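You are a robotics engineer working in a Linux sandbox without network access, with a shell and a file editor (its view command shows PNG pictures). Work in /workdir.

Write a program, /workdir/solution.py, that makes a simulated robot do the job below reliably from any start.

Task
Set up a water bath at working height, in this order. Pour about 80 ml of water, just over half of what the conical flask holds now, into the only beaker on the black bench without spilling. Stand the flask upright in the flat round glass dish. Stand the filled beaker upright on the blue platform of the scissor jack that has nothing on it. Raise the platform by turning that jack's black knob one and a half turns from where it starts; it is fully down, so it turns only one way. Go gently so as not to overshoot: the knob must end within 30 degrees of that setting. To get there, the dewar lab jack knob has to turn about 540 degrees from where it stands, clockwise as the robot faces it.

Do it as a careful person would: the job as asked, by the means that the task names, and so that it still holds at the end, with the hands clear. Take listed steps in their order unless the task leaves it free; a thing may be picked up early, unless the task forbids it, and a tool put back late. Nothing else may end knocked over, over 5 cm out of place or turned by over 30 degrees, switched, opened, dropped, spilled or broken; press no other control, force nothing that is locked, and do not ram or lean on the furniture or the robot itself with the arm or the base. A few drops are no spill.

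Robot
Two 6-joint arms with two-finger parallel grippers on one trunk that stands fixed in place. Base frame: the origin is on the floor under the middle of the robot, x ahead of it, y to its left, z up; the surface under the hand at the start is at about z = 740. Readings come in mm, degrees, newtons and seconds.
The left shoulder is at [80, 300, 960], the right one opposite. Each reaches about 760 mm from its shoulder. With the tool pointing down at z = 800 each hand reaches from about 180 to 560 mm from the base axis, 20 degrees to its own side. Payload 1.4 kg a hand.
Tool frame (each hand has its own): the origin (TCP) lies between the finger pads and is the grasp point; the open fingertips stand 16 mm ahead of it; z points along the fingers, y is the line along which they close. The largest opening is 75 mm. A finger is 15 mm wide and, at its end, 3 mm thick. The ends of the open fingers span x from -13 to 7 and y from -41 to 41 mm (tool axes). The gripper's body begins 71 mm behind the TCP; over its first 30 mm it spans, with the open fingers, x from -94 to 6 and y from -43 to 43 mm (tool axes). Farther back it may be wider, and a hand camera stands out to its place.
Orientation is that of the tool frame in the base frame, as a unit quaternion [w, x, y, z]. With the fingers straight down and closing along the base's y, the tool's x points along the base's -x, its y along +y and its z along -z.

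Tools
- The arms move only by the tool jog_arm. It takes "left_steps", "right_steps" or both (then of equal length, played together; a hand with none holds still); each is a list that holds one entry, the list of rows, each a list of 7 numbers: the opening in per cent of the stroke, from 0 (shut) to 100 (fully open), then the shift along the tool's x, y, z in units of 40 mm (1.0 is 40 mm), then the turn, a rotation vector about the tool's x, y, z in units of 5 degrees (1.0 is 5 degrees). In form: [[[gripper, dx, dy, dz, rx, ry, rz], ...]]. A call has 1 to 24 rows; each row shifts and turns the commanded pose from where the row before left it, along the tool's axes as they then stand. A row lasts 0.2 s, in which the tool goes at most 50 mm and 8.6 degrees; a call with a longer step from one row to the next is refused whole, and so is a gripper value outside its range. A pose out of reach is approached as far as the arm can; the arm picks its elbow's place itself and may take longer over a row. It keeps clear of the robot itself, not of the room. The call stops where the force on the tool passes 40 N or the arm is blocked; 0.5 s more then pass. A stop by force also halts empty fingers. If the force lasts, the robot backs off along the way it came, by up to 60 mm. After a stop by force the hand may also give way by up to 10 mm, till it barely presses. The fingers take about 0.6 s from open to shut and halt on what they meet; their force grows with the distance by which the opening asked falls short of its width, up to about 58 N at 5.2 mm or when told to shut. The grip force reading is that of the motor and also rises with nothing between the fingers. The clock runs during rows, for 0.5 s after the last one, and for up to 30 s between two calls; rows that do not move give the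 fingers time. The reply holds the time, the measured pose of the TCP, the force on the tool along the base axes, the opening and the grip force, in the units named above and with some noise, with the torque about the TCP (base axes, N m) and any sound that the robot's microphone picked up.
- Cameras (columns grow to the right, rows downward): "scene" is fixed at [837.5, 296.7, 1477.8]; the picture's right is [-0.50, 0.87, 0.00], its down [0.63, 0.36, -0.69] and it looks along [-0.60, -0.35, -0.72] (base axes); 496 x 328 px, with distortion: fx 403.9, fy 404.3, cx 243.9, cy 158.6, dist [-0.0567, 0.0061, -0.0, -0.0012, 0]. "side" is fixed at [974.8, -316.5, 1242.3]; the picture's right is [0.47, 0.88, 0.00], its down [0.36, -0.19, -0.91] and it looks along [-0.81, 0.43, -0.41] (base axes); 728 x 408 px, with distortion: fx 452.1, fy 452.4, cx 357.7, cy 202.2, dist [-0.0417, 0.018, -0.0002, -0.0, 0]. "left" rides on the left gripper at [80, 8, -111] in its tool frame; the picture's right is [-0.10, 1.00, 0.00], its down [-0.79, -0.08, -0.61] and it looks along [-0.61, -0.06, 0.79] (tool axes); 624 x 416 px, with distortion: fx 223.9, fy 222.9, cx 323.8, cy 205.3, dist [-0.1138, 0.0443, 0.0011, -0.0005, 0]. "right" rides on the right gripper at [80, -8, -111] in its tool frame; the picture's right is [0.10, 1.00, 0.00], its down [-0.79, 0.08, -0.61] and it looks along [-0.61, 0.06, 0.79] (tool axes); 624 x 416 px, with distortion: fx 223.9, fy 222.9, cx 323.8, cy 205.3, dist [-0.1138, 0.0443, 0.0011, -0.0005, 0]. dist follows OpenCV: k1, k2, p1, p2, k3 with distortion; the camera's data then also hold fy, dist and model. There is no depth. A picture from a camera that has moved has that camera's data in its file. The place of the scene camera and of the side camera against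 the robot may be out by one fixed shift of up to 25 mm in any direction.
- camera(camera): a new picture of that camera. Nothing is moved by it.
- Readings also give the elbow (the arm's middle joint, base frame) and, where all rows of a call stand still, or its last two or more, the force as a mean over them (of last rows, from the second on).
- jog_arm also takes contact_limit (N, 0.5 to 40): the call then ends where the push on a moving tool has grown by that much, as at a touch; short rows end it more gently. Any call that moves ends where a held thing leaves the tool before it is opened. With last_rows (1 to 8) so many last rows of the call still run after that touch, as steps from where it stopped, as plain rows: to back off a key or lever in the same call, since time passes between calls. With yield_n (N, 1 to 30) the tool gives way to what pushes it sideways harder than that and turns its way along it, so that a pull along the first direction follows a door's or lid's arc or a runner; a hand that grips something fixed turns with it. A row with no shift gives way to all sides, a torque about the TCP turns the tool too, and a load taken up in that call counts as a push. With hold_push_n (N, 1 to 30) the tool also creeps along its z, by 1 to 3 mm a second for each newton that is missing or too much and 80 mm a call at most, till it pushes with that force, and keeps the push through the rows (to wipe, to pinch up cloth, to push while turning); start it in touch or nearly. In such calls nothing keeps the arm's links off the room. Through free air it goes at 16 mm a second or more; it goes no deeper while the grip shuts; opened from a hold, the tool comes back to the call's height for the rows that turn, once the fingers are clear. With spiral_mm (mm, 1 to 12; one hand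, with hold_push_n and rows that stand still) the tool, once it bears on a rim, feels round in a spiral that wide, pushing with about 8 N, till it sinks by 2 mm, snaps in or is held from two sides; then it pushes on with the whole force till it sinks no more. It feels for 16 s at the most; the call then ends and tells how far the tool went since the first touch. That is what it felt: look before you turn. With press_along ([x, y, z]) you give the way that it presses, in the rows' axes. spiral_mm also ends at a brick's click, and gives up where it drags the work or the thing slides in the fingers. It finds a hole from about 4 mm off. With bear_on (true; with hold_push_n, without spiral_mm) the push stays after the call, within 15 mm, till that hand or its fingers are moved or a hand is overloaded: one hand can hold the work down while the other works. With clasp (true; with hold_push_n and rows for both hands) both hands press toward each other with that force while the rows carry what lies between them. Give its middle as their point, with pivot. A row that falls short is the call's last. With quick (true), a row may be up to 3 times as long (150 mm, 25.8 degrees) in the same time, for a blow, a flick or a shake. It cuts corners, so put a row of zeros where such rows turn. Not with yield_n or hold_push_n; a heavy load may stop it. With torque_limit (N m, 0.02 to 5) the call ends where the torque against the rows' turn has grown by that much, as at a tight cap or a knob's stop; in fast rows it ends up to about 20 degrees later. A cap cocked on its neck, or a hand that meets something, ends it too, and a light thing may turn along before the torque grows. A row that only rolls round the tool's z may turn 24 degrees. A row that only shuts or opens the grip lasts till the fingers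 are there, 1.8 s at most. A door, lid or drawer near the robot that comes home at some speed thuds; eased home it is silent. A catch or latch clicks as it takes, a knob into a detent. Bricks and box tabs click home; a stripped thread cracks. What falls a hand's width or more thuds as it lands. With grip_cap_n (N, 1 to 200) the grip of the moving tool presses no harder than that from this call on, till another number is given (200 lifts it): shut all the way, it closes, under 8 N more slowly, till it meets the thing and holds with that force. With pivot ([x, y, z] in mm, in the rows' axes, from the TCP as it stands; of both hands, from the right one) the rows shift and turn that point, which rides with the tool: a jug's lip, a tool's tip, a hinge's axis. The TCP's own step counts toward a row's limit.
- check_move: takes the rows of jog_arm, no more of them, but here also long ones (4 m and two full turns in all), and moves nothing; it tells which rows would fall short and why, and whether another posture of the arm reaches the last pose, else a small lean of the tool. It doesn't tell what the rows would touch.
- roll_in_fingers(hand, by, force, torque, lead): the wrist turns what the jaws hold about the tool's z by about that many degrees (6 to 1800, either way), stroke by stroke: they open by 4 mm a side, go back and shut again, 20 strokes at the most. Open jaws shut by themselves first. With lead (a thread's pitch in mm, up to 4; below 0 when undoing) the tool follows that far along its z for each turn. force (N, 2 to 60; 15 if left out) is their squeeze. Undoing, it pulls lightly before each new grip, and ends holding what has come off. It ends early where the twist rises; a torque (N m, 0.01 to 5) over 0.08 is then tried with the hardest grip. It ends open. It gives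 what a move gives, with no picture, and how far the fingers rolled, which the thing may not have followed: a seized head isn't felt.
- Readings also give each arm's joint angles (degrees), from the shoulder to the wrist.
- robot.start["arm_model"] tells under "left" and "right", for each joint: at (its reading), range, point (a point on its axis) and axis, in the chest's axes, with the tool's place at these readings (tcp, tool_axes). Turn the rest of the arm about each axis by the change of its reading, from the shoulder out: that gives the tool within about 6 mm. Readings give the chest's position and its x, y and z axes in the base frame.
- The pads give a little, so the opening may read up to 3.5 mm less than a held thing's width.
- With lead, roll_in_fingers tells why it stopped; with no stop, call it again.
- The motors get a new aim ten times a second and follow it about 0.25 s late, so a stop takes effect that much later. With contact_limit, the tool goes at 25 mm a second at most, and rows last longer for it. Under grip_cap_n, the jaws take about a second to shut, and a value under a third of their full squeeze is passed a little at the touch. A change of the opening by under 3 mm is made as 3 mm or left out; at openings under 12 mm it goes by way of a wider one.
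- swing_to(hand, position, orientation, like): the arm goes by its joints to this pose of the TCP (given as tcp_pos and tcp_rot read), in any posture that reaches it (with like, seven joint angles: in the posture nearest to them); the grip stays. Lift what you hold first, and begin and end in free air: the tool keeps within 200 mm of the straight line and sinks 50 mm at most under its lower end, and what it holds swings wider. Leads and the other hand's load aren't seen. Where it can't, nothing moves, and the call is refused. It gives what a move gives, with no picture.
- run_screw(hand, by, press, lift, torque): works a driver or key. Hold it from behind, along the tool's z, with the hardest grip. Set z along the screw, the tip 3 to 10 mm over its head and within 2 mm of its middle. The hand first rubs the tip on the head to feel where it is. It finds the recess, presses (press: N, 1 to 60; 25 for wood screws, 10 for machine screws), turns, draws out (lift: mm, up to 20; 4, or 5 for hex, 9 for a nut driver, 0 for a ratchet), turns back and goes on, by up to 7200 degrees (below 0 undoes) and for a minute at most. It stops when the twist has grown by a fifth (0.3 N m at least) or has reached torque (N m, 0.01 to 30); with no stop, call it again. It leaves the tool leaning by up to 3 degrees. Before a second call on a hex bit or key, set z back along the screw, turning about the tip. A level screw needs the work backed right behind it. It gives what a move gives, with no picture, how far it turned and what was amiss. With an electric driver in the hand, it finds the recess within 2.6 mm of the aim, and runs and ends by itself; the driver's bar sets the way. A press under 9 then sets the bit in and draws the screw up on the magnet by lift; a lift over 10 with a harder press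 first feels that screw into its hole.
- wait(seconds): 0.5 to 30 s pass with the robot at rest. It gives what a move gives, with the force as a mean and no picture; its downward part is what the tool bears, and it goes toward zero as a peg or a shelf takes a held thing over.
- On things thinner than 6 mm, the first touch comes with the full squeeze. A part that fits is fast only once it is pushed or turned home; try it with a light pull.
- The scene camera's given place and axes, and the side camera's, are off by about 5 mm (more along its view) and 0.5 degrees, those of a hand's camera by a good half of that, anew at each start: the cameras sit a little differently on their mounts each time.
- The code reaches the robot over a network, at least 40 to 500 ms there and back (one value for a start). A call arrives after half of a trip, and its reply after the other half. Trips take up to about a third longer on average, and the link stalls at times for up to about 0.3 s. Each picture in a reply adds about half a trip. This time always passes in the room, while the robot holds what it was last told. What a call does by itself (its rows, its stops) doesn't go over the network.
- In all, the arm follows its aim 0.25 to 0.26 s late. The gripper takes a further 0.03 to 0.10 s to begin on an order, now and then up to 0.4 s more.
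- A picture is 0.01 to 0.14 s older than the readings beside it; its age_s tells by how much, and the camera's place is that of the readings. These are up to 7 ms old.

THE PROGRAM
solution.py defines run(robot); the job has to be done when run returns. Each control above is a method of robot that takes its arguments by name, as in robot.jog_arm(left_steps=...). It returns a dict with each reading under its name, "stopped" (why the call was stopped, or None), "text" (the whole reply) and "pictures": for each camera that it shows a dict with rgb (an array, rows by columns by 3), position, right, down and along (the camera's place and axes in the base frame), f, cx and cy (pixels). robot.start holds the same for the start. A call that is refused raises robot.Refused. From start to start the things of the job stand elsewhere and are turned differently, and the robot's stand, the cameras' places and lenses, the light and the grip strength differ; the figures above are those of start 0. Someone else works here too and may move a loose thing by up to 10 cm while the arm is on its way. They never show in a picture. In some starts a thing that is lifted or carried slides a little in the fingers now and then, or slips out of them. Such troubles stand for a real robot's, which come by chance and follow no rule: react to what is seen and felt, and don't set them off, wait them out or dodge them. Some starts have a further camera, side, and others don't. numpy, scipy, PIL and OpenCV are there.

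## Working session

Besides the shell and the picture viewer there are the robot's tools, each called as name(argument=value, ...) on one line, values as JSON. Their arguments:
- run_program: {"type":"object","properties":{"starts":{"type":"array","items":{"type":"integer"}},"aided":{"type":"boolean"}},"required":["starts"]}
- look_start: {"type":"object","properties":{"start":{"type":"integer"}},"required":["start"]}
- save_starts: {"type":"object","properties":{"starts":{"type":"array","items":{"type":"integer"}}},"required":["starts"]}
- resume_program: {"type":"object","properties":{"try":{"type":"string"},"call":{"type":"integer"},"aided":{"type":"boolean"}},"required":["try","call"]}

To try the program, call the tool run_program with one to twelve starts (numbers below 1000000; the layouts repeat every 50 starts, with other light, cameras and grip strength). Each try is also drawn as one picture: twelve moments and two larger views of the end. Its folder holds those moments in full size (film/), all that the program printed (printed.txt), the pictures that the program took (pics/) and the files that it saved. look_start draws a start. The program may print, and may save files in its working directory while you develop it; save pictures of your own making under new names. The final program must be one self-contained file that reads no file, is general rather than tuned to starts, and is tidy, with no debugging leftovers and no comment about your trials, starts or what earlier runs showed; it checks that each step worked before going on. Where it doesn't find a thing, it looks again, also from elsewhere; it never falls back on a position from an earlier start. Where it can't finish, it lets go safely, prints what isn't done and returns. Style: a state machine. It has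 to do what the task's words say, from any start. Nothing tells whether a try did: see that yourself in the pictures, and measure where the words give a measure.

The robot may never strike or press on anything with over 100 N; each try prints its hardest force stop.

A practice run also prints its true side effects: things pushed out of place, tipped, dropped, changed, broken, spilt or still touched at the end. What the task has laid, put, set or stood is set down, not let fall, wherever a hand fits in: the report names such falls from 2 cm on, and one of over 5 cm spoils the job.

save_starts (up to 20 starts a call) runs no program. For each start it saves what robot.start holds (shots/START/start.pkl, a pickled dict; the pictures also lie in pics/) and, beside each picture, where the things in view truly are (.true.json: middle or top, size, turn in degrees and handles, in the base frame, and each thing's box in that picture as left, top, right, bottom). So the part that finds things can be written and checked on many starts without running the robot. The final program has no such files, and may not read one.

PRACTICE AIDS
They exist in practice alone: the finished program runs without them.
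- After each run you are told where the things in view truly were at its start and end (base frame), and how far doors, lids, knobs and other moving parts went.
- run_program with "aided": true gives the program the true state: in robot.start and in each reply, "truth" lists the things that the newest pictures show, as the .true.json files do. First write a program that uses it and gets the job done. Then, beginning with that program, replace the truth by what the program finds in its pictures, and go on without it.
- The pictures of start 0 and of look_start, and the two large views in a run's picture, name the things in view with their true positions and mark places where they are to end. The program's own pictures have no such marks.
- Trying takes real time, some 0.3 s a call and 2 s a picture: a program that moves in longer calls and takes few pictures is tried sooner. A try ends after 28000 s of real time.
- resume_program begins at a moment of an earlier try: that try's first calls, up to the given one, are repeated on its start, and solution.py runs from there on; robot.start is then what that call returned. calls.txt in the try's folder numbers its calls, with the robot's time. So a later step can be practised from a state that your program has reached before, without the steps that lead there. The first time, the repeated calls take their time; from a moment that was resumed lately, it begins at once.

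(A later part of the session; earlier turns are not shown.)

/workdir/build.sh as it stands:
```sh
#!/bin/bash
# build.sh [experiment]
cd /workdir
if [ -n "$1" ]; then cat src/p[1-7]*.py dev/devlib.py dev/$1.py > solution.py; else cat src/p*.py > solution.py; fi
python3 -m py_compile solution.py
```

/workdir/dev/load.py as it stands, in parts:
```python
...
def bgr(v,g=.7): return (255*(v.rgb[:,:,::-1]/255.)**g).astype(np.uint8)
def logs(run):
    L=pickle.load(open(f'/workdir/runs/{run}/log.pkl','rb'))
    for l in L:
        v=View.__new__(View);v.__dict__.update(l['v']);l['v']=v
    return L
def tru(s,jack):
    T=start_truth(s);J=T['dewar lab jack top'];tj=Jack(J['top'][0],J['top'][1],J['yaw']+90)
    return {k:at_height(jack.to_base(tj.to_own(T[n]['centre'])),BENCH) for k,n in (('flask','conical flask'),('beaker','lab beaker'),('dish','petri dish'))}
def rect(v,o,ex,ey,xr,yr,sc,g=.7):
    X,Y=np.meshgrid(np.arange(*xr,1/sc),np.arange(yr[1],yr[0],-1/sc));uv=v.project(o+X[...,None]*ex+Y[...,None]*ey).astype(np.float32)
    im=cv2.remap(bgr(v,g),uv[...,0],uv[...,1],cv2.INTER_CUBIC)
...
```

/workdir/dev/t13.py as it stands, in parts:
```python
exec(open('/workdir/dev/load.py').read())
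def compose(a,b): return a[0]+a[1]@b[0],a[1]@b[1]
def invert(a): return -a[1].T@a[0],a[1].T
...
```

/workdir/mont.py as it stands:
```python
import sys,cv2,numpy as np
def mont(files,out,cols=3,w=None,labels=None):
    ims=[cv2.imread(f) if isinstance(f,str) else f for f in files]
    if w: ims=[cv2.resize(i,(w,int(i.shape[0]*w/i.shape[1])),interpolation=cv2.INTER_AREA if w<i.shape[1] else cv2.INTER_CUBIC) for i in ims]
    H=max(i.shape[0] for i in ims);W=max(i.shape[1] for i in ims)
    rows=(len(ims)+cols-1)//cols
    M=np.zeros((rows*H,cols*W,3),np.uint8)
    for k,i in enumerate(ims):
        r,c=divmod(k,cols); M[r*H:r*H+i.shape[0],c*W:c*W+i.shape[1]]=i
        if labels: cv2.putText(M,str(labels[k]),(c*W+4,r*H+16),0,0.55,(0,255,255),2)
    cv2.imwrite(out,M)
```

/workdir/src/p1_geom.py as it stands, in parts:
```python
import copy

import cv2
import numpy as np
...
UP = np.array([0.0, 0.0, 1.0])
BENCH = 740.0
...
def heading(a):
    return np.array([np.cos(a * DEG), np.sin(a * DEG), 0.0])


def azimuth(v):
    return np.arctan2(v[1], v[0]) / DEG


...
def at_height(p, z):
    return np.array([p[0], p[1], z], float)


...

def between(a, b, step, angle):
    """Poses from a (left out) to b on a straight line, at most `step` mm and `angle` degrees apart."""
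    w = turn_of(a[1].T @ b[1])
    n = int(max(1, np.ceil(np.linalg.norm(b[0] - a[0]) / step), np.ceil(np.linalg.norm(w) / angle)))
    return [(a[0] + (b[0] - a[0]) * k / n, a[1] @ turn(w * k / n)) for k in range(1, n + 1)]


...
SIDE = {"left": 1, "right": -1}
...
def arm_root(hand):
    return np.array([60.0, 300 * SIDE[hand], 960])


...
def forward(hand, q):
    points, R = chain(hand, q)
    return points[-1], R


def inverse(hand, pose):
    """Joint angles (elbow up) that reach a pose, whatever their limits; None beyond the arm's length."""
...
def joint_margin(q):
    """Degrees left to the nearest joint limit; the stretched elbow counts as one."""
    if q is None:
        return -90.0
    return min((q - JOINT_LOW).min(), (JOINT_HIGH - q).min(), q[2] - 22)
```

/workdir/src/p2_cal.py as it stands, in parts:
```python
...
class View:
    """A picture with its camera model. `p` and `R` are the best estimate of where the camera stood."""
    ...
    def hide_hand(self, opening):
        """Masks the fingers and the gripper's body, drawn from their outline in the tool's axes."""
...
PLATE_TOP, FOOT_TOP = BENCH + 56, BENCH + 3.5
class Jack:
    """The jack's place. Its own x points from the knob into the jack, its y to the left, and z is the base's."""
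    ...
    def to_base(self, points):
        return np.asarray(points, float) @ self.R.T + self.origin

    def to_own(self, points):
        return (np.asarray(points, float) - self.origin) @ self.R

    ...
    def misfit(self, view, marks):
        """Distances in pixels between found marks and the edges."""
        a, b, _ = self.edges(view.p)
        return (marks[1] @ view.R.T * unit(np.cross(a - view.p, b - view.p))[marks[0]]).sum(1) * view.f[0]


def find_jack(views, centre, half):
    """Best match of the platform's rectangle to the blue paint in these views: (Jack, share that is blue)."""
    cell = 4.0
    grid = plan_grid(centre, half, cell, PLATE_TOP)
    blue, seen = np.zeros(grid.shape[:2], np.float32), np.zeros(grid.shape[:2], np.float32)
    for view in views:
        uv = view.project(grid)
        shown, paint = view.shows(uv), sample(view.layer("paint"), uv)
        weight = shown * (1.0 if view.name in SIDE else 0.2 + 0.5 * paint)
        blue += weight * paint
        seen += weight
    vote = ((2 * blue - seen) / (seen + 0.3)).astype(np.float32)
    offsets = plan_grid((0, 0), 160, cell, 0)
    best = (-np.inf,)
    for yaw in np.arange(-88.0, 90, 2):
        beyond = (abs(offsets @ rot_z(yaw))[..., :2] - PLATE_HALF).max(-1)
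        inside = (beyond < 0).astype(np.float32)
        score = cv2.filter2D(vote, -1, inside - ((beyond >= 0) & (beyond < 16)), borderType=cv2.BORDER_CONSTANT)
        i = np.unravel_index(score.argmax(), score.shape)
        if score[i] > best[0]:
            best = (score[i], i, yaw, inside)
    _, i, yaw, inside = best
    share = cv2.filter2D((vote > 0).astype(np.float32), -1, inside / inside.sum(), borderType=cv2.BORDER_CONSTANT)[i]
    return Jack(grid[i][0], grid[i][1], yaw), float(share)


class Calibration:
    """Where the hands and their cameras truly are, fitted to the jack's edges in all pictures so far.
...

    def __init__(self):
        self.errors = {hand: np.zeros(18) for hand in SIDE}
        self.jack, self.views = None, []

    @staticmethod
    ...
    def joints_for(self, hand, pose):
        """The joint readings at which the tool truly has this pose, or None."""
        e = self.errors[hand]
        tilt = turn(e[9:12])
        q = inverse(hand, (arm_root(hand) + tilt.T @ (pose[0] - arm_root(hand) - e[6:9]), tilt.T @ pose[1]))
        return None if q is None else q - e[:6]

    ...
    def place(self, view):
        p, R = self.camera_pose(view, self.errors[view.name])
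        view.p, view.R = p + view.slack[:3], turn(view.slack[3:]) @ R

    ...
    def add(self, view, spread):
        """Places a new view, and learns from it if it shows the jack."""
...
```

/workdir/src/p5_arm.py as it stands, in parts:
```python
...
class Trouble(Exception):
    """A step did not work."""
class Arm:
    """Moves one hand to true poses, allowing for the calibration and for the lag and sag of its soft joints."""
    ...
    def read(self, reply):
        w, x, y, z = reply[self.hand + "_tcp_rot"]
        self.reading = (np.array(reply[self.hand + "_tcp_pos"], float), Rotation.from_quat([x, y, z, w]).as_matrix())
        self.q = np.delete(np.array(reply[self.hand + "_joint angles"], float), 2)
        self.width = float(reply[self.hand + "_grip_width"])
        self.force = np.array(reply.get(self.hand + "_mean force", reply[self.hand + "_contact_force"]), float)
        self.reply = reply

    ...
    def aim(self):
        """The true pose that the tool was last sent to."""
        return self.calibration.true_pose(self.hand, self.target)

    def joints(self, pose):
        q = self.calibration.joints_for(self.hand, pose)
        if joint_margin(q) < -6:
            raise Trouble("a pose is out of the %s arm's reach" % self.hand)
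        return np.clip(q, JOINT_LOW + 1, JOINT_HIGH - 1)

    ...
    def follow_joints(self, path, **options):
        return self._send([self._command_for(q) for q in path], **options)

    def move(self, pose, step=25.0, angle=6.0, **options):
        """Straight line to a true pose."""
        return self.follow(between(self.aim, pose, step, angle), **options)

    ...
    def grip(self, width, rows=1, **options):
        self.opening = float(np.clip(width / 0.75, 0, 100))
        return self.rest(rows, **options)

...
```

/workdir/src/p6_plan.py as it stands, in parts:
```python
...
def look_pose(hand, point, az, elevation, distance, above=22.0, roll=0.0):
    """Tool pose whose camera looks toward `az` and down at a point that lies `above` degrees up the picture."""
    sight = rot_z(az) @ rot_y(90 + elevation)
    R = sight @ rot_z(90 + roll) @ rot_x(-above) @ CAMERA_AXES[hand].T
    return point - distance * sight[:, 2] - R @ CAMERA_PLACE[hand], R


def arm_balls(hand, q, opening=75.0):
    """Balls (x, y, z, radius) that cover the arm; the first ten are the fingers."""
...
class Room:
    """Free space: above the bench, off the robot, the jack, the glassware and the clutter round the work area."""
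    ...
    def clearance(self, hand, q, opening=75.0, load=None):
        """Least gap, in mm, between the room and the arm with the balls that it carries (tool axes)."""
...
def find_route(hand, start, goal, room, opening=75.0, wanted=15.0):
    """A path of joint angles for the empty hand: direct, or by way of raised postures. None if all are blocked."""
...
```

```bash
cd /workdir
python3 - <<'E'
import re
s=open('src/p1_geom.py').read()
s=s.replace('''def between(a, b, step, angle):''','''def compose(a, b):
    return a[0] + a[1] @ b[0], a[1] @ b[1]


def invert(a):
    return -a[1].T @ a[0], a[1].T


def moved(pose, shift):
    return pose[0] + shift, pose[1]


def between(a, b, step, angle):''')
open('src/p1_geom.py','w').write(s)
s=open('dev/devlib.py').read()
s=s[:s.index('def compose')]
open('dev/devlib_old.py','w').write(s)
E
cat > src/p7_rig.py <<'E'


# ---------------------------------------------------------------- both arms in the room

PARKED = np.array([-8.0, 0, 85, 60, 90, 0])
OTHER = {"left": "right", "right": "left"}


class Rig:
    """The two arms, what is known of the bench, and the moves and looks that the steps are made of."""

    def __init__(self, robot):
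        self.robot = robot
        self.calibration = Calibration()
        self.arms = {hand: Arm(robot, hand, self.calibration) for hand in SIDE}
        self.places = {}
        self.rough_jack, self.ceiling = None, 925.0

    @property
    def jack(self):
        return self.calibration.jack or self.rough_jack

    def room(self, hand, without=(), other=None):
        """What this hand must keep clear of; `other` stands in for the other arm's joint angles."""
        neighbour = self.arms[OTHER[hand]]
        posts = [(place, radius, place[2] + top) for name, place in self.places.items() if name not in without
                 for radius, top in POSTS[name]]
        balls = arm_balls(neighbour.hand, neighbour.q if other is None else other, neighbour.width)
        return Room(self.jack, posts, balls, self.ceiling)

    def go_joints(self, hand, q, without=()):
        arm = self.arms[hand]
        path = find_route(hand, arm.target, q, self.room(hand, without), arm.width)
        if path is None and self.park(OTHER[hand]):
            path = find_route(hand, arm.target, q, self.room(hand, without), arm.width)
        if path is None:
            raise Trouble("the %s arm has no free way" % hand)
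        arm.sag = np.zeros(6)
        if arm.follow_joints(path):
            raise Trouble("the %s arm was stopped on its way" % hand)

    def go(self, hand, pose, without=()):
        self.go_joints(hand, self.arms[hand].joints(pose), without)

    def park(self, hand):
        """Draws an empty arm back out of the way. Returns whether it moved."""
        arm = self.arms[hand]
        if abs(arm.target - PARKED).max() < 1:
            return False
        path = find_route(hand, arm.target, PARKED, self.room(hand), arm.width)
        if path is None:
            return False
        arm.sag = np.zeros(6)
        arm.follow_joints(path)
        return True

    def viewpoint(self, hand, point, az, elevation, distance, above=22.0, room=None):
        """The free pose nearest to the wanted one from which the hand's camera sees a point, or None."""
        room = room or self.room(hand, other=PARKED)
        options = sorted(itertools.product((0, -10, 10, -20, 20, -35, 35, -50, 50), (0, -6, 6, -13, 13, 20),
                                           (0, -20, 20, -40, 40), (0, 40)),
                         key=lambda o: abs(o[0]) + 2 * abs(o[1]) + abs(o[2]) / 4 + o[3] / 2)
        for more_az, more_elevation, roll, more_distance in options:
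            pose = look_pose(hand, point, az + more_az, elevation + more_elevation, distance + more_distance, above, roll)
            q = self.calibration.joints_for(hand, pose)
            if joint_margin(q) > 5 and room.clearance(hand, q) > 15:
                return pose
        return None

    def look_at(self, hand, point, swing, elevation, distance, spread=0.3):
        """A picture of a point, taken `swing` degrees off the line from the shoulder, inward if positive."""
        az = azimuth(point - arm_root(hand)) + swing * SIDE[hand]
        pose = self.viewpoint(hand, point, az, elevation, distance)
        if pose is None:
            return None
        self.go(hand, pose)
        return self.arms[hand].look(spread)

    def find_jack(self):
        """Finds the jack and calibrates both arms against it."""
        for arm in self.arms.values():
            arm.grip(75)
            arm.move(moved(arm.aim, max(0.0, 960 - arm.aim[0][2]) * UP))
        first = [View(name, picture) for name, picture in self.robot.start["pictures"].items()]
        for view in first:
            if view.name in SIDE:
                view.hide_hand(75)
        self.rough_jack = find_platform(first, (540, 0), 300)[0]
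        self.calibration.jack = None
        for hand in ("right", "left"):
            if self.calibration.jack is None:
                self.sight_jack(hand)
            else:
                self.calibrate(hand)
        if self.calibration.jack is None:
            raise Trouble("the empty scissor jack was not found")
        for hand in SIDE:
            self.calibrate(hand)

    def sight_jack(self, hand):
        """Looks for the platform with one hand, and tells by its sides' lengths which way the jack faces."""
        for spot in (self.rough_jack.origin, (540, 0), (540, -200), (540, 200)):
            view = self.look_at(hand, at_height(spot, PLATE_TOP), 0, 52, 320)
            jack, share = find_platform([view], spot, 260) if view else (None, 0)
            if share > 0.6:
                break
        else:
            return
        self.rough_jack = jack
        views = [view] + [self.look_at(hand, at_height(jack.origin, PLATE_TOP), *way) for way in JACK_VIEWS[1:3]]
        trials = []
        for yaw in (jack.yaw - 90, jack.yaw, jack.yaw + 90):
            if abs(yaw) < 70:
                trial = Calibration(Jack(*jack.origin[:2], yaw))
                for view in filter(None, views):
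                    trial.add(copy.deepcopy(view), 1.3 if len(trial.views) < 2 else 0.5)
                trials.append(trial)
        best = max(trials, key=Calibration.merit)
        if len(best.views) >= 2:
            vars(self.calibration).update(vars(best))

    def calibrate(self, hand):
        for way in JACK_VIEWS:
            count = sum(view.name == hand for view in self.calibration.views)
            if count >= 3:
                return
            self.look_at(hand, at_height(self.jack.origin, PLATE_TOP), *way, spread=1.3 if count < 2 else 0.5)
        if sum(view.name == hand for view in self.calibration.views) < 2:
            raise Trouble("the %s camera could not be aligned with the jack" % hand)
E
python3 - <<'E'
s=open('/workdir/src/p7_rig.py').read()
s=s.replace('''OTHER = {"left": "right", "right": "left"}
''','''OTHER = {"left": "right", "right": "left"}
JACK_VIEWS = ((0, 52, 320), (-45, 58, 290), (35, 50, 335), (-20, 65, 300), (15, 45, 360))
POSTS = {"flask": ((42, 30), (35, 60), (28, 100), (19, 146)), "beaker": ((38, 96),), "dish": ((45, 15),)}
''')
open('/workdir/src/p7_rig.py','w').write(s)
s=open('/workdir/src/p2_cal.py').read()
s=s.replace('def find_jack(','def find_platform(')
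s=s.replace('''    def __init__(self):
        self.errors = {hand: np.zeros(18) for hand in SIDE}
        self.jack, self.views = None, []
''','''    def __init__(self, jack=None):
        self.errors = {hand: np.zeros(18) for hand in SIDE}
        self.jack, self.views = jack, []

    def merit(self):
        """How many marks in all its views the fit explains."""
        return sum((abs(self.jack.misfit(view, view.jack_marks)) < 1).sum() for view in self.views)
''')
open('/workdir/src/p2_cal.py','w').write(s)
s=open('/workdir/src/p1_geom.py').read()
s=s.replace('import copy\n','import copy\nimport itertools\n')
open('/workdir/src/p1_geom.py','w').write(s)
E
cat > dev/devlib.py <<'E'


import pickle,time
LOG=[];QLOG=[];TAG=['']
np.set_printoptions(precision=2,suppress=True,linewidth=170)
_look=Arm.look
def look(self,*a,**k):
    v=_look(self,*a,**k);LOG.append(dict(tag=TAG[0],v=v,truth=self.reply.get('truth'),t=self.reply['time_s'],pose=self.pose,width=self.width));return v
Arm.look=look
_send=Arm._send
def send(self,commands,**k):
    r=_send(self,commands,**k)
    QLOG.append(dict(tag=TAG[0],hand=self.hand,cmd=inverse(self.hand,self.command),q=self.q,target=self.target,dir=self.direction,sag=self.sag,n=len(commands),force=self.force,t=self.reply['time_s'],width=self.width,truth=self.reply.get('truth'),pose=self.pose,stopped=r));return r
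Arm._send=send
def dump(rig):
    out=[]
    for l in LOG:
        v=l['v'];rig.calibration.place(v);c=copy.copy(v);c.layers={};c.free=np.packbits(c.free);c.rgb=cv2.imencode('.png',c.rgb)[1];out.append({**l,'v':c.__dict__})
    j=rig.jack
    pickle.dump(dict(views=out,q=QLOG,jack=(*j.origin[:2],j.yaw),errors=rig.calibration.errors),open('log.pkl','wb'))
NAMES=(('flask','conical flask'),('beaker','lab beaker'),('dish','petri dish'))
def truth(r,name): return next((t for t in r.get('truth',[]) if t['name']==name),None)
def true_jack(robot):
    J=truth(robot.start,'dewar lab jack top');return Jack(J['top'][0],J['top'][1],J['yaw']+90)
def true_places(rig,r):
    tj=true_jack(rig.robot);o={}
    for k,n in NAMES:
        t=truth(r,n)
        if t: o[k]=at_height(rig.jack.to_base(tj.to_own(np.array(t['centre'])-(2*heading(t['yaw']) if k=='beaker' else 0))),BENCH)
    return o
def tell(rig,tag,h='right'):
    a=rig.arms[h];r=a.reply;o=[]
    for t in r.get('truth',[]):
        if t['name'] in('conical flask','lab beaker','petri dish'): o.append((t['name'][:7],t['centre'],t['tilt']))
        if t['name']=='dewar lab jack knob': o.append(('knob',t['now']))
    print(tag,'t',r['time_s'],'err',a.pose[0]-a.aim[0],'dq',a.q-a.target,'w',a.width,'F',a.force,o)
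E
python3 - <<'E'
s=open('/workdir/dev/load.py').read()
a=s.index('def logs');b=s.index('def tru(')
s=s[:a]+'''def logs(run):
    if isinstance(run,int): run=os.path.basename(glob.glob(f'/workdir/runs/{run:03d}_*')[0])
    D=pickle.load(open(f'/workdir/runs/{run}/log.pkl','rb'))
    L=D if isinstance(D,list) else D['views']
    for l in L:
        v=View.__new__(View);v.__dict__.update(l['v']);l['v']=v
        if v.rgb.ndim<3: v.rgb=cv2.imdecode(v.rgb,1);v.free=np.unpackbits(v.free).reshape(v.rgb.shape[:2])>0
    if isinstance(D,list): return L
    D['jack']=Jack(*D['jack']);D['start']=int(run.split('start')[1]);return D
'''+s[b:]
s=s.replace("tj.to_own(T[n]['centre'])","tj.to_own(np.array(T[n]['centre'])-(2*heading(T[n]['yaw']) if k=='beaker' else 0))")
open('/workdir/dev/load.py','w').write(s)
E
cat > dev/e4.py <<'E'
def run(robot):
    rig=Rig(robot)
    try:
        TAG[0]='cal';rig.find_jack();j=rig.jack;tj=true_jack(robot)
        print('jack',j.origin,j.yaw,tj.origin,tj.yaw,len(rig.calibration.views),rig.calibration.merit(),rig.arms['left'].reply['time_s'])
        rig.ceiling=890;TAG[0]='survey'
        for h in ('left','right'):
            for way in ((-30,58,330),(25,55,330)): rig.look_at(h,j.to_base([-70,230*SIDE[h],BENCH]),*way)
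            rig.park(h)
        T=true_places(rig,robot.start);rig.places=dict(T);rig.ceiling=None
        for h,k,z,ways in (('right','flask',50,((-25,45,230),(10,35,230))),('right','dish',5,((-30,60,200),(30,60,200))),('left','beaker',40,((-30,50,210),(20,38,210)))):
            TAG[0]=k
            for way in ways:
                if rig.look_at(h,T[k]+z*UP,*way) is None: print('no view',k,way)
        if int(robot.start['left_tcp_pos'][0]*10)%3==0:
            a=rig.arms['left'];q=a.target.copy();TAG[0]='hyst'
            for d in np.r_[np.arange(0,1.21,.15),np.arange(1.05,-1.21,-.15),np.arange(-1.05,.7,.15)]:
                a._send([forward('left',q+d)])
    finally: dump(rig)
E
./build.sh e4 && echo ok
```

```text
ok
```

run_program(starts=[0,4,15,27,9,20], aided=true)

```text
start 0: the program ran to its end; ended at 90 s after 91 calls; force stops 0; side effects: dewar jack plate is still touched; picture: runs/008_start0/film.png
truly, at the start (base frame, mm): conical flask middle [536.0, -155.0, 812.0], turned -92.0 degrees; lab beaker middle [490.0, 248.0, 787.0], turned -87.0 degrees; petri dish middle [384.0, -174.0, 747.0], turned -127.0 degrees; dewar lab jack top top [480.0, 0.0, 796.0], turned -90.0 degrees; dewar lab jack knob middle [383.0, 0.0, 768.0], turned to -0.0 degrees (shut 0.0, open 5040.0); lid middle [540.0, 360.0, 829.0], turned -90.0 degrees; silica sand jar middle [540.0, 360.0, 786.0], turned -90.0 degrees; lid middle [540.0, 440.0, 829.0], turned -90.0 degrees; soapy water tray middle [528.0, -400.0, 761.0], turned -90.0 degrees; silica gel jar middle [540.0, 440.0, 786.0], turned -90.0 degrees; wiping cloth middle [357.0, 478.0, 741.0], its own corners [[234.0, 604.0, 741.0], [230.0, 365.0, 741.0], [471.0, 358.0, 741.0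], [476.0, 597.0, 741.0]], 100% lying open; front organiser lid middle [647.0, 277.0, 896.0], turned to -0.0 degrees (shut 0.0, open 100.0); second organiser lid middle [704.0, 277.0, 896.0], turned to -0.0 degrees (shut 0.0, open 100.0); ultrasonic cleaner start key middle [704.0, -293.0, 815.0], slid to -0.0 (shut 0.0, open 2.0); lab thermometer middle [260.0, -550.0, 745.0], turned -90.0 degrees; dewar lab jack thrust collar middle [390.0, 0.0, 768.0], slid to -0.0 (shut -2.0, open 70.0)
truly, at the end (base frame, mm): conical flask middle [536.0, -155.0, 812.0], turned -92.0 degrees; lab beaker middle [490.0, 248.0, 787.0], turned -87.0 degrees; petri dish middle [384.0, -174.0, 747.0], turned -127.0 degrees; dewar lab jack top top [480.0, -1.0, 796.0], turned -90.0 degrees; dewar lab jack knob middle [383.0, -1.0, 768.0], turned to -0.0 degrees (shut 0.0, open 5040.0); dewar lab jack upper inner arm middle [449.0, -1.0, 779.0], turned to -0.0 degrees (shut -2.0, open 62.0); dewar lab jack thrust collar middle [391.0, -1.0, 768.0], slid to -0.0 (shut -2.0, open 70.0); dewar lab jack lower inner arm middle [437.0, -1.0, 764.0], turned to -0.0 degrees (shut -2.0, open 62.0); dewar lab jack platform middle [480.0, -1.0, 793.0], slid to -0.0 (shut 0.0, open 126.0); dewar lab jack middle [480.0, -1.0, 748.0], turned -90.0 degrees; dewar lab jack upper outer arm middle [512.0, -1.0, 779.0], turned to -0.0 degrees (shut -2.0, open 62.0); dewar lab jack lower outer arm middle [524.0, -1.0, 764.0], turned to -0.0 degrees (shut -2.0, open 62.0); soapy water tray middle [528.0, -400.0, 761.0], turned -90.0 degrees; lid middle [540.0, 360.0, 829.0], turned -90.0 degrees; front organiser lid middle [647.0, 277.0, 896.0], turned to -0.0 degrees (shut 0.0, open 100.0); silica sand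 jar middle [540.0, 360.0, 786.0], turned -90.0 degrees
truly, parts that move: dewar lab jack knob turns from 0 (shut) to 5040 (open) degrees: -0 at the start, -0 to -0 on the way, -0 at the end; front organiser lid turns from 0 (shut) to 100 (open) degrees: -0 at the start, -0 to -0 on the way, -0 at the end; second organiser lid turns from 0 (shut) to 100 (open) degrees: -0 at the start, -0 to -0 on the way, -0 at the end; ultrasonic cleaner start key slides from 0 (shut) to 2 (open) mm: -0 at the start, -0 to -0 on the way, -0 at the end; dewar lab jack thrust collar slides from -2 (shut) to 70 (open) mm: -0 at the start, -0 to -0 on the way, -0 at the end; dewar lab jack platform slides from 0 (shut) to 126 (open) mm: -0 at the start, -0 to -0 on the way, -0 at the end; dewar lab jack lower inner arm turns from -2 (shut) to 62 (open) degrees: -0 at the start, -0 to -0 on the way, -0 at the end; dewar lab jack upper outer arm turns from -2 (shut) to 62 (open) degrees: -0 at the start, -0 to -0 on the way, -0 at the end
jack [484.01  -5.17   0.  ] 0.21710736612883455 [480.   0.   0.] 0.0 6 921 24.1

start 4: the program ran to its end; ended at 91 s after 91 calls; force stops 0; side effects: beaker a tipped; picture: runs/008_start4/film.png
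truly, at the start (base frame, mm): conical flask middle [532.0, -190.0, 812.0], turned 105.0 degrees; lab beaker middle [320.0, 89.0, 787.0], turned -143.0 degrees; petri dish middle [292.0, -269.0, 747.0], turned -118.0 degrees; dewar lab jack top top [480.0, 0.0, 796.0], turned -90.0 degrees; dewar lab jack knob middle [383.0, 0.0, 768.0], turned to -0.0 degrees (shut 0.0, open 5040.0); lid middle [540.0, 360.0, 829.0], turned -90.0 degrees; silica sand jar middle [540.0, 360.0, 786.0], turned -90.0 degrees; lid middle [540.0, 440.0, 829.0], turned -90.0 degrees; soapy water tray middle [528.0, -400.0, 761.0], turned -90.0 degrees; silica gel jar middle [540.0, 440.0, 786.0], turned -90.0 degrees; wiping cloth middle [357.0, 478.0, 741.0], its own corners [[234.0, 604.0, 741.0], [230.0, 365.0, 741.0], [471.0, 358.0, 741.0], [476.0, 597.0, 741.0]], 100% lying open; front organiser lid middle [647.0, 277.0, 896.0], turned to -0.0 degrees (shut 0.0, open 100.0); second organiser lid middle [704.0, 277.0, 896.0], turned to -0.0 degrees (shut 0.0, open 100.0); ultrasonic cleaner start key middle [704.0, -293.0, 815.0], slid to -0.0 (shut 0.0, open 2.0); dewar lab jack thrust collar middle [390.0, 0.0, 768.0], slid to -0.0 (shut -2.0, open 70.0); dewar lab jack upper inner arm middle [448.0, 0.0, 779.0], turned to -0.0 degrees (shut -2.0, open 62.0)
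truly, at the end (base frame, mm): conical flask middle [532.0, -190.0, 812.0], turned 105.0 degrees; lab beaker middle [231.0, 68.0, 776.0], turned 74.0 degrees; petri dish middle [292.0, -269.0, 747.0], turned -118.0 degrees; dewar lab jack top top [480.0, 0.0, 796.0], turned -90.0 degrees; dewar lab jack knob middle [383.0, 0.0, 768.0], turned to -0.0 degrees (shut 0.0, open 5040.0); dewar lab jack thrust collar middle [390.0, 0.0, 768.0], slid to -0.0 (shut -2.0, open 70.0); soapy water tray middle [528.0, -400.0, 761.0], turned -90.0 degrees; lab thermometer middle [260.0, -550.0, 745.0], turned -90.0 degrees; dewar lab jack lower inner arm middle [436.0, 0.0, 764.0], turned to -0.0 degrees (shut -2.0, open 62.0); dewar lab jack upper inner arm middle [448.0, 0.0, 779.0], turned to -0.0 degrees (shut -2.0, open 62.0); dewar lab jack platform middle [480.0, 0.0, 793.0], slid to -0.0 (shut 0.0, open 126.0); dewar lab jack middle [480.0, 0.0, 748.0], turned -90.0 degrees; marker pen middle [330.0, -600.0, 749.0], turned -90.0 degrees; dewar lab jack upper outer arm middle [512.0, 0.0, 779.0], turned to -0.0 degrees (shut -2.0, open 62.0); dewar lab jack lower outer arm middle [524.0, 0.0, 764.0], turned to -0.0 degrees (shut -2.0, open 62.0); wiping cloth middle [357.0, 478.0, 741.0], its own corners [[234.0, 604.0, 741.0], [230.0, 365.0, 741.0], [471.0, 358.0, 741.0], [476.0, 597.0, 741.0]], 100% lying open
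truly, parts that move: dewar lab jack knob turns from 0 (shut) to 5040 (open) degrees: -0 at the start, -0 to -0 on the way, -0 at the end; front organiser lid turns from 0 (shut) to 100 (open) degrees: -0 at the start, -0 to -0 on the way, -0 at the end; second organiser lid turns from 0 (shut) to 100 (open) degrees: -0 at the start, -0 to -0 on the way, -0 at the end; ultrasonic cleaner start key slides from 0 (shut) to 2 (open) mm: -0 at the start, -0 to -0 on the way, -0 at the end; dewar lab jack thrust collar slides from -2 (shut) to 70 (open) mm: -0 at the start, -0 to -0 on the way, -0 at the end; dewar lab jack upper inner arm turns from -2 (shut) to 62 (open) degrees: -0 at the start, -0 to -0 on the way, -0 at the end; dewar lab jack platform slides from 0 (shut) to 126 (open) mm: -0 at the start, -0 to -0 on the way, -0 at the end; dewar lab jack lower inner arm turns from -2 (shut) to 62 (open) degrees: -0 at the start, -0 to -0 on the way, -0 at the end
jack [483.98  -9.89   0.  ] -1.1861849285707622 [480.   0.   0.] 0.0 6 898 25.7

start 15: the program ran to its end; ended at 113 s after 92 calls; force stops 0; side effects: none; picture: runs/008_start15/film.png
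truly, at the start (base frame, mm): conical flask middle [408.0, -220.0, 812.0], turned -138.0 degrees; lab beaker middle [610.0, 271.0, 787.0], turned 134.0 degrees; petri dish middle [293.0, -148.0, 747.0], turned -29.0 degrees; dewar lab jack top top [587.0, -21.0, 796.0], turned -135.0 degrees; dewar lab jack knob middle [518.0, 47.0, 768.0], turned to -0.0 degrees (shut 0.0, open 5040.0); soapy water tray middle [338.0, -338.0, 761.0], turned -135.0 degrees; foam pad middle [480.0, -457.0, 882.0]; ultrasonic cleaner start key middle [538.0, -386.0, 815.0], slid to -0.0 (shut 0.0, open 2.0); slit foam collar middle [480.0, -461.0, 907.0]; ultrasonic cleaner lid middle [471.0, -465.0, 867.0], turned to -0.0 degrees (shut 0.0, open 100.0); ultrasonic cleaner middle [479.0, -470.0, 802.0], turned -136.0 degrees; spare lead plug middle [584.0, -383.0, 748.0], turned -135.0 degrees; method sheet middle [664.0, -304.0, 740.0], its own corners [[639.0, -149.0, 740.0], [509.0, -276.0, 740.0], [688.0, -460.0, 740.0], [818.0, -333.0, 740.0]], 100% lying open; measuring jug middle [205.0, -559.0, 812.0], turned -115.0 degrees; steel ferrule middle [709.0, -359.0, 744.0], turned -135.0 degrees; dewar lab jack upper outer arm middle [609.0, -44.0, 779.0], turned to -0.0 degrees (shut -2.0, open 62.0)
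truly, at the end (base frame, mm): conical flask middle [408.0, -220.0, 812.0], turned -138.0 degrees; lab beaker middle [610.0, 271.0, 787.0], turned 134.0 degrees; petri dish middle [293.0, -148.0, 747.0], turned -29.0 degrees; dewar lab jack top top [587.0, -21.0, 796.0], turned -135.0 degrees; dewar lab jack knob middle [518.0, 47.0, 768.0], turned to -0.0 degrees (shut 0.0, open 5040.0); soapy water tray middle [338.0, -338.0, 761.0], turned -135.0 degrees; dewar lab jack lower inner arm middle [556.0, 10.0, 764.0], turned to -0.0 degrees (shut -2.0, open 62.0); dewar lab jack upper inner arm middle [565.0, 1.0, 779.0], turned to -0.0 degrees (shut -2.0, open 62.0); lab thermometer middle [42.0, -255.0, 745.0], turned -135.0 degrees; dewar lab jack platform middle [587.0, -21.0, 793.0], slid to -0.0 (shut 0.0, open 126.0); wiping cloth middle [838.0, 404.0, 741.0], its own corners [[840.0, 579.0, 741.0], [668.0, 414.0, 741.0], [834.0, 238.0, 741.0], [1006.0, 404.0, 741.0]], 100% lying open; marker pen middle [57.0, -339.0, 749.0], turned -135.0 degrees; dewar lab jack middle [587.0, -21.0, 748.0], turned -135.0 degrees; dewar lab jack upper outer arm middle [609.0, -44.0, 779.0], turned to -0.0 degrees (shut -2.0, open 62.0); lid middle [884.0, 191.0, 829.0], turned -135.0 degrees; dewar lab jack lower outer arm middle [618.0, -52.0, 764.0], turned to -0.0 degrees (shut -2.0, open 62.0)
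truly, parts that move: dewar lab jack knob turns from 0 (shut) to 5040 (open) degrees: -0 at the start, -0 to -0 on the way, -0 at the end; ultrasonic cleaner start key slides from 0 (shut) to 2 (open) mm: -0 at the start, -0 to -0 on the way, -0 at the end; ultrasonic cleaner lid turns from 0 (shut) to 100 (open) degrees: -0 at the start, -0 to -0 on the way, -0 at the end; dewar lab jack upper outer arm turns from -2 (shut) to 62 (open) degrees: -0 at the start, -0 to -0 on the way, -0 at the end; dewar lab jack platform slides from 0 (shut) to 126 (open) mm: -0 at the start, -0 to -0 on the way, -0 at the end; dewar lab jack upper inner arm turns from -2 (shut) to 62 (open) degrees: -0 at the start, -0 to -0 on the way, -0 at the end; dewar lab jack lower inner arm turns from -2 (shut) to 62 (open) degrees: -0 at the start, -0 to -0 on the way, -0 at the end; dewar lab jack lower outer arm turns from -2 (shut) to 62 (open) degrees: -0 at the start, -0 to -0 on the way, -0 at the end
jack [578.7  -20.47   0.  ] -44.91917012302469 [587. -21.   0.] -45.0 6 956 37.4

start 27: the program ran to its end; ended at 108 s after 92 calls; force stops 0; side effects: none; picture: runs/008_start27/film.png
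truly, at the start (base frame, mm): conical flask middle [442.0, -248.0, 812.0], turned -51.0 degrees; lab beaker middle [621.0, 216.0, 787.0], turned -76.0 degrees; petri dish middle [225.0, -190.0, 747.0], turned 148.0 degrees; dewar lab jack top top [587.0, -92.0, 796.0], turned -135.0 degrees; dewar lab jack knob middle [518.0, -23.0, 768.0], turned to -0.0 degrees (shut 0.0, open 5040.0); soapy water tray middle [338.0, -409.0, 761.0], turned -135.0 degrees; ultrasonic cleaner start key middle [538.0, -457.0, 815.0], slid to -0.0 (shut 0.0, open 2.0); foam pad middle [480.0, -528.0, 882.0]; slit foam collar middle [480.0, -532.0, 907.0]; ultrasonic cleaner lid middle [471.0, -536.0, 867.0], turned to -0.0 degrees (shut 0.0, open 100.0); ultrasonic cleaner middle [479.0, -541.0, 802.0], turned -136.0 degrees; spare lead plug middle [584.0, -453.0, 748.0], turned -135.0 degrees; dewar lab jack platform middle [587.0, -92.0, 793.0], slid to -0.0 (shut 0.0, open 126.0); dewar lab jack upper outer arm middle [609.0, -114.0, 779.0], turned to -0.0 degrees (shut -2.0, open 62.0); dewar lab jack upper inner arm middle [565.0, -70.0, 779.0], turned to -0.0 degrees (shut -2.0, open 62.0); dewar lab jack lower outer arm middle [618.0, -123.0, 764.0], turned to -0.0 degrees (shut -2.0, open 62.0)
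truly, at the end (base frame, mm): conical flask middle [442.0, -248.0, 812.0], turned -51.0 degrees; lab beaker middle [621.0, 216.0, 787.0], turned -76.0 degrees; petri dish middle [225.0, -190.0, 747.0], turned 148.0 degrees; dewar lab jack top top [587.0, -92.0, 796.0], turned -135.0 degrees; dewar lab jack knob middle [518.0, -23.0, 768.0], turned to -0.0 degrees (shut 0.0, open 5040.0); lab thermometer middle [42.0, -325.0, 745.0], turned -135.0 degrees; soapy water tray middle [338.0, -409.0, 761.0], turned -135.0 degrees; marker pen middle [57.0, -410.0, 749.0], turned -135.0 degrees; dewar lab jack lower inner arm middle [556.0, -61.0, 764.0], turned to -0.0 degrees (shut -2.0, open 62.0); dewar lab jack upper inner arm middle [565.0, -70.0, 779.0], turned to -0.0 degrees (shut -2.0, open 62.0); wiping cloth middle [838.0, 334.0, 741.0], its own corners [[840.0, 509.0, 741.0], [668.0, 343.0, 741.0], [834.0, 167.0, 741.0], [1006.0, 333.0, 741.0]], 100% lying open; dewar lab jack platform middle [587.0, -92.0, 793.0], slid to -0.0 (shut 0.0, open 126.0); dewar lab jack middle [587.0, -92.0, 748.0], turned -135.0 degrees; dewar lab jack upper outer arm middle [609.0, -114.0, 779.0], turned to -0.0 degrees (shut -2.0, open 62.0); dewar lab jack lower outer arm middle [618.0, -123.0, 764.0], turned to -0.0 degrees (shut -2.0, open 62.0); ultrasonic cleaner start key middle [538.0, -457.0, 815.0], slid to -0.0 (shut 0.0, open 2.0)
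truly, parts that move: dewar lab jack knob turns from 0 (shut) to 5040 (open) degrees: -0 at the start, -0 to -0 on the way, -0 at the end; ultrasonic cleaner start key slides from 0 (shut) to 2 (open) mm: -0 at the start, -0 to -0 on the way, -0 at the end; ultrasonic cleaner lid turns from 0 (shut) to 100 (open) degrees: -0 at the start, -0 to -0 on the way, -0 at the end; dewar lab jack platform slides from 0 (shut) to 126 (open) mm: -0 at the start, -0 to -0 on the way, -0 at the end; dewar lab jack upper outer arm turns from -2 (shut) to 62 (open) degrees: -0 at the start, -0 to -0 on the way, -0 at the end; dewar lab jack upper inner arm turns from -2 (shut) to 62 (open) degrees: -0 at the start, -0 to -0 on the way, -0 at the end; dewar lab jack lower outer arm turns from -2 (shut) to 62 (open) degrees: -0 at the start, -0 to -0 on the way, -0 at the end; dewar lab jack lower inner arm turns from -2 (shut) to 62 (open) degrees: -0 at the start, -0 to -0 on the way, -0 at the end
jack [585.48 -87.41   0.  ] -44.31734961838585 [587. -92.   0.] -45.0 6 865 34.7

start 9: the program ran to its end; ended at 64 s after 54 calls; force stops 0; side effects: none; picture: runs/008_start9/film.png
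truly, at the start (base frame, mm): conical flask middle [627.0, -212.0, 812.0], turned 88.0 degrees; lab beaker middle [416.0, 193.0, 787.0], turned 73.0 degrees; petri dish middle [522.0, -310.0, 747.0], turned -172.0 degrees; dewar lab jack top top [580.0, 0.0, 796.0], turned -90.0 degrees; dewar lab jack knob middle [483.0, 0.0, 768.0], turned to -0.0 degrees (shut 0.0, open 5040.0); wiping cloth middle [457.0, 478.0, 741.0], its own corners [[334.0, 604.0, 741.0], [330.0, 365.0, 741.0], [571.0, 358.0, 741.0], [576.0, 597.0, 741.0]], 100% lying open; lid middle [640.0, 360.0, 829.0], turned -90.0 degrees; silica sand jar middle [640.0, 360.0, 786.0], turned -90.0 degrees; lid middle [640.0, 440.0, 829.0], turned -90.0 degrees; soapy water tray middle [628.0, -400.0, 761.0], turned -90.0 degrees; lab thermometer middle [360.0, -550.0, 745.0], turned -90.0 degrees; silica gel jar middle [640.0, 440.0, 786.0], turned -90.0 degrees; marker pen middle [430.0, -600.0, 749.0], turned -90.0 degrees; dewar lab jack thrust collar middle [490.0, 0.0, 768.0], slid to -0.0 (shut -2.0, open 70.0); front organiser lid middle [747.0, 277.0, 896.0], turned to -0.0 degrees (shut 0.0, open 100.0); dewar lab jack lower inner arm middle [536.0, 0.0, 764.0], turned to -0.0 degrees (shut -2.0, open 62.0)
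truly, at the end (base frame, mm): conical flask middle [627.0, -212.0, 812.0], turned 88.0 degrees; lab beaker middle [416.0, 193.0, 787.0], turned 73.0 degrees; petri dish middle [522.0, -310.0, 747.0], turned -172.0 degrees; dewar lab jack top top [580.0, 0.0, 796.0], turned -90.0 degrees; dewar lab jack knob middle [483.0, 0.0, 768.0], turned to -0.0 degrees (shut 0.0, open 5040.0); dewar lab jack thrust collar middle [490.0, 0.0, 768.0], slid to -0.0 (shut -2.0, open 70.0); soapy water tray middle [628.0, -400.0, 761.0], turned -90.0 degrees; dewar lab jack lower inner arm middle [536.0, 0.0, 764.0], turned to -0.0 degrees (shut -2.0, open 62.0); dewar lab jack upper inner arm middle [548.0, 0.0, 779.0], turned to -0.0 degrees (shut -2.0, open 62.0); dewar lab jack platform middle [580.0, 0.0, 793.0], slid to -0.0 (shut 0.0, open 126.0); dewar lab jack middle [580.0, 0.0, 748.0], turned -90.0 degrees; dewar lab jack upper outer arm middle [612.0, 0.0, 779.0], turned to -0.0 degrees (shut -2.0, open 62.0); dewar lab jack lower outer arm middle [624.0, 0.0, 764.0], turned to -0.0 degrees (shut -2.0, open 62.0); ultrasonic cleaner start key middle [804.0, -293.0, 815.0], slid to -0.0 (shut 0.0, open 2.0); foam pad middle [812.0, -384.0, 882.0]; ultrasonic cleaner lid middle [812.0, -396.0, 867.0], turned to -0.0 degrees (shut 0.0, open 100.0)
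truly, parts that move: dewar lab jack knob turns from 0 (shut) to 5040 (open) degrees: -0 at the start, -0 to -0 on the way, -0 at the end; dewar lab jack thrust collar slides from -2 (shut) to 70 (open) mm: -0 at the start, -0 to -0 on the way, -0 at the end; front organiser lid turns from 0 (shut) to 100 (open) degrees: -0 at the start, -0 to -0 on the way, -0 at the end; dewar lab jack lower inner arm turns from -2 (shut) to 62 (open) degrees: -0 at the start, -0 to -0 on the way, -0 at the end; dewar lab jack upper inner arm turns from -2 (shut) to 62 (open) degrees: -0 at the start, -0 to -0 on the way, -0 at the end; dewar lab jack platform slides from 0 (shut) to 126 (open) mm: -0 at the start, -0 to -0 on the way, -0 at the end; dewar lab jack upper outer arm turns from -2 (shut) to 62 (open) degrees: -0 at the start, -0 to -0 on the way, -0 at the end; dewar lab jack lower outer arm turns from -2 (shut) to 62 (open) degrees: -0 at the start, -0 to -0 on the way, -0 at the end
jack [574.59   4.4    0.  ] 1.172247825194248 [580.   0.   0.] 0.0 6 907 29.4

start 20: the program ran to its end; ended at 61 s after 54 calls; force stops 0; side effects: none; picture: runs/008_start20/film.png
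truly, at the start (base frame, mm): conical flask middle [633.0, -197.0, 812.0], turned -83.0 degrees; lab beaker middle [539.0, 292.0, 787.0], turned 69.0 degrees; petri dish middle [489.0, -342.0, 747.0], turned -56.0 degrees; dewar lab jack top top [580.0, 0.0, 796.0], turned -90.0 degrees; dewar lab jack knob middle [483.0, 0.0, 768.0], turned to -0.0 degrees (shut 0.0, open 5040.0); wiping cloth middle [457.0, 478.0, 741.0], its own corners [[334.0, 604.0, 741.0], [330.0, 365.0, 741.0], [571.0, 358.0, 741.0], [576.0, 597.0, 741.0]], 100% lying open; lid middle [640.0, 360.0, 829.0], turned -90.0 degrees; silica sand jar middle [640.0, 360.0, 786.0], turned -90.0 degrees; soapy water tray middle [628.0, -400.0, 761.0], turned -90.0 degrees; lid middle [640.0, 440.0, 829.0], turned -90.0 degrees; lab thermometer middle [360.0, -550.0, 745.0], turned -90.0 degrees; silica gel jar middle [640.0, 440.0, 786.0], turned -90.0 degrees; marker pen middle [430.0, -600.0, 749.0], turned -90.0 degrees; dewar lab jack thrust collar middle [490.0, 0.0, 768.0], slid to -0.0 (shut -2.0, open 70.0); front organiser lid middle [747.0, 277.0, 896.0], turned to -0.0 degrees (shut 0.0, open 100.0); dewar lab jack upper inner arm middle [548.0, 0.0, 779.0], turned to -0.0 degrees (shut -2.0, open 62.0)
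truly, at the end (base frame, mm): conical flask middle [633.0, -197.0, 812.0], turned -83.0 degrees; lab beaker middle [539.0, 292.0, 787.0], turned 69.0 degrees; petri dish middle [489.0, -342.0, 747.0], turned -56.0 degrees; dewar lab jack top top [580.0, 0.0, 796.0], turned -90.0 degrees; dewar lab jack knob middle [483.0, 0.0, 768.0], turned to -0.0 degrees (shut 0.0, open 5040.0); soapy water tray middle [628.0, -400.0, 761.0], turned -90.0 degrees; dewar lab jack platform middle [580.0, 0.0, 793.0], slid to -0.0 (shut 0.0, open 126.0); dewar lab jack upper inner arm middle [548.0, 0.0, 779.0], turned to -0.0 degrees (shut -2.0, open 62.0); dewar lab jack thrust collar middle [490.0, 0.0, 768.0], slid to -0.0 (shut -2.0, open 70.0); dewar lab jack lower inner arm middle [536.0, 0.0, 764.0], turned to -0.0 degrees (shut -2.0, open 62.0); dewar lab jack upper outer arm middle [612.0, 0.0, 779.0], turned to -0.0 degrees (shut -2.0, open 62.0); dewar lab jack lower outer arm middle [624.0, 0.0, 764.0], turned to -0.0 degrees (shut -2.0, open 62.0); dewar lab jack middle [580.0, 0.0, 748.0], turned -90.0 degrees; lab thermometer middle [360.0, -550.0, 745.0], turned -90.0 degrees; marker pen middle [430.0, -600.0, 749.0], turned -90.0 degrees; ultrasonic cleaner start key middle [804.0, -293.0, 815.0], slid to -0.0 (shut 0.0, open 2.0)
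truly, parts that move: dewar lab jack knob turns from 0 (shut) to 5040 (open) degrees: -0 at the start, -0 to -0 on the way, -0 at the end; dewar lab jack thrust collar slides from -2 (shut) to 70 (open) mm: -0 at the start, -0 to -0 on the way, -0 at the end; front organiser lid turns from 0 (shut) to 100 (open) degrees: -0 at the start, -0 to -0 on the way, -0 at the end; dewar lab jack upper inner arm turns from -2 (shut) to 62 (open) degrees: -0 at the start, -0 to -0 on the way, -0 at the end; dewar lab jack lower inner arm turns from -2 (shut) to 62 (open) degrees: -0 at the start, -0 to -0 on the way, -0 at the end; dewar lab jack platform slides from 0 (shut) to 126 (open) mm: -0 at the start, -0 to -0 on the way, -0 at the end; dewar lab jack upper outer arm turns from -2 (shut) to 62 (open) degrees: -0 at the start, -0 to -0 on the way, -0 at the end; dewar lab jack lower outer arm turns from -2 (shut) to 62 (open) degrees: -0 at the start, -0 to -0 on the way, -0 at the end
jack [585.48 -13.08   0.  ] -1.7295993631716073 [580.   0.   0.] 0.0 6 807 28.2
```

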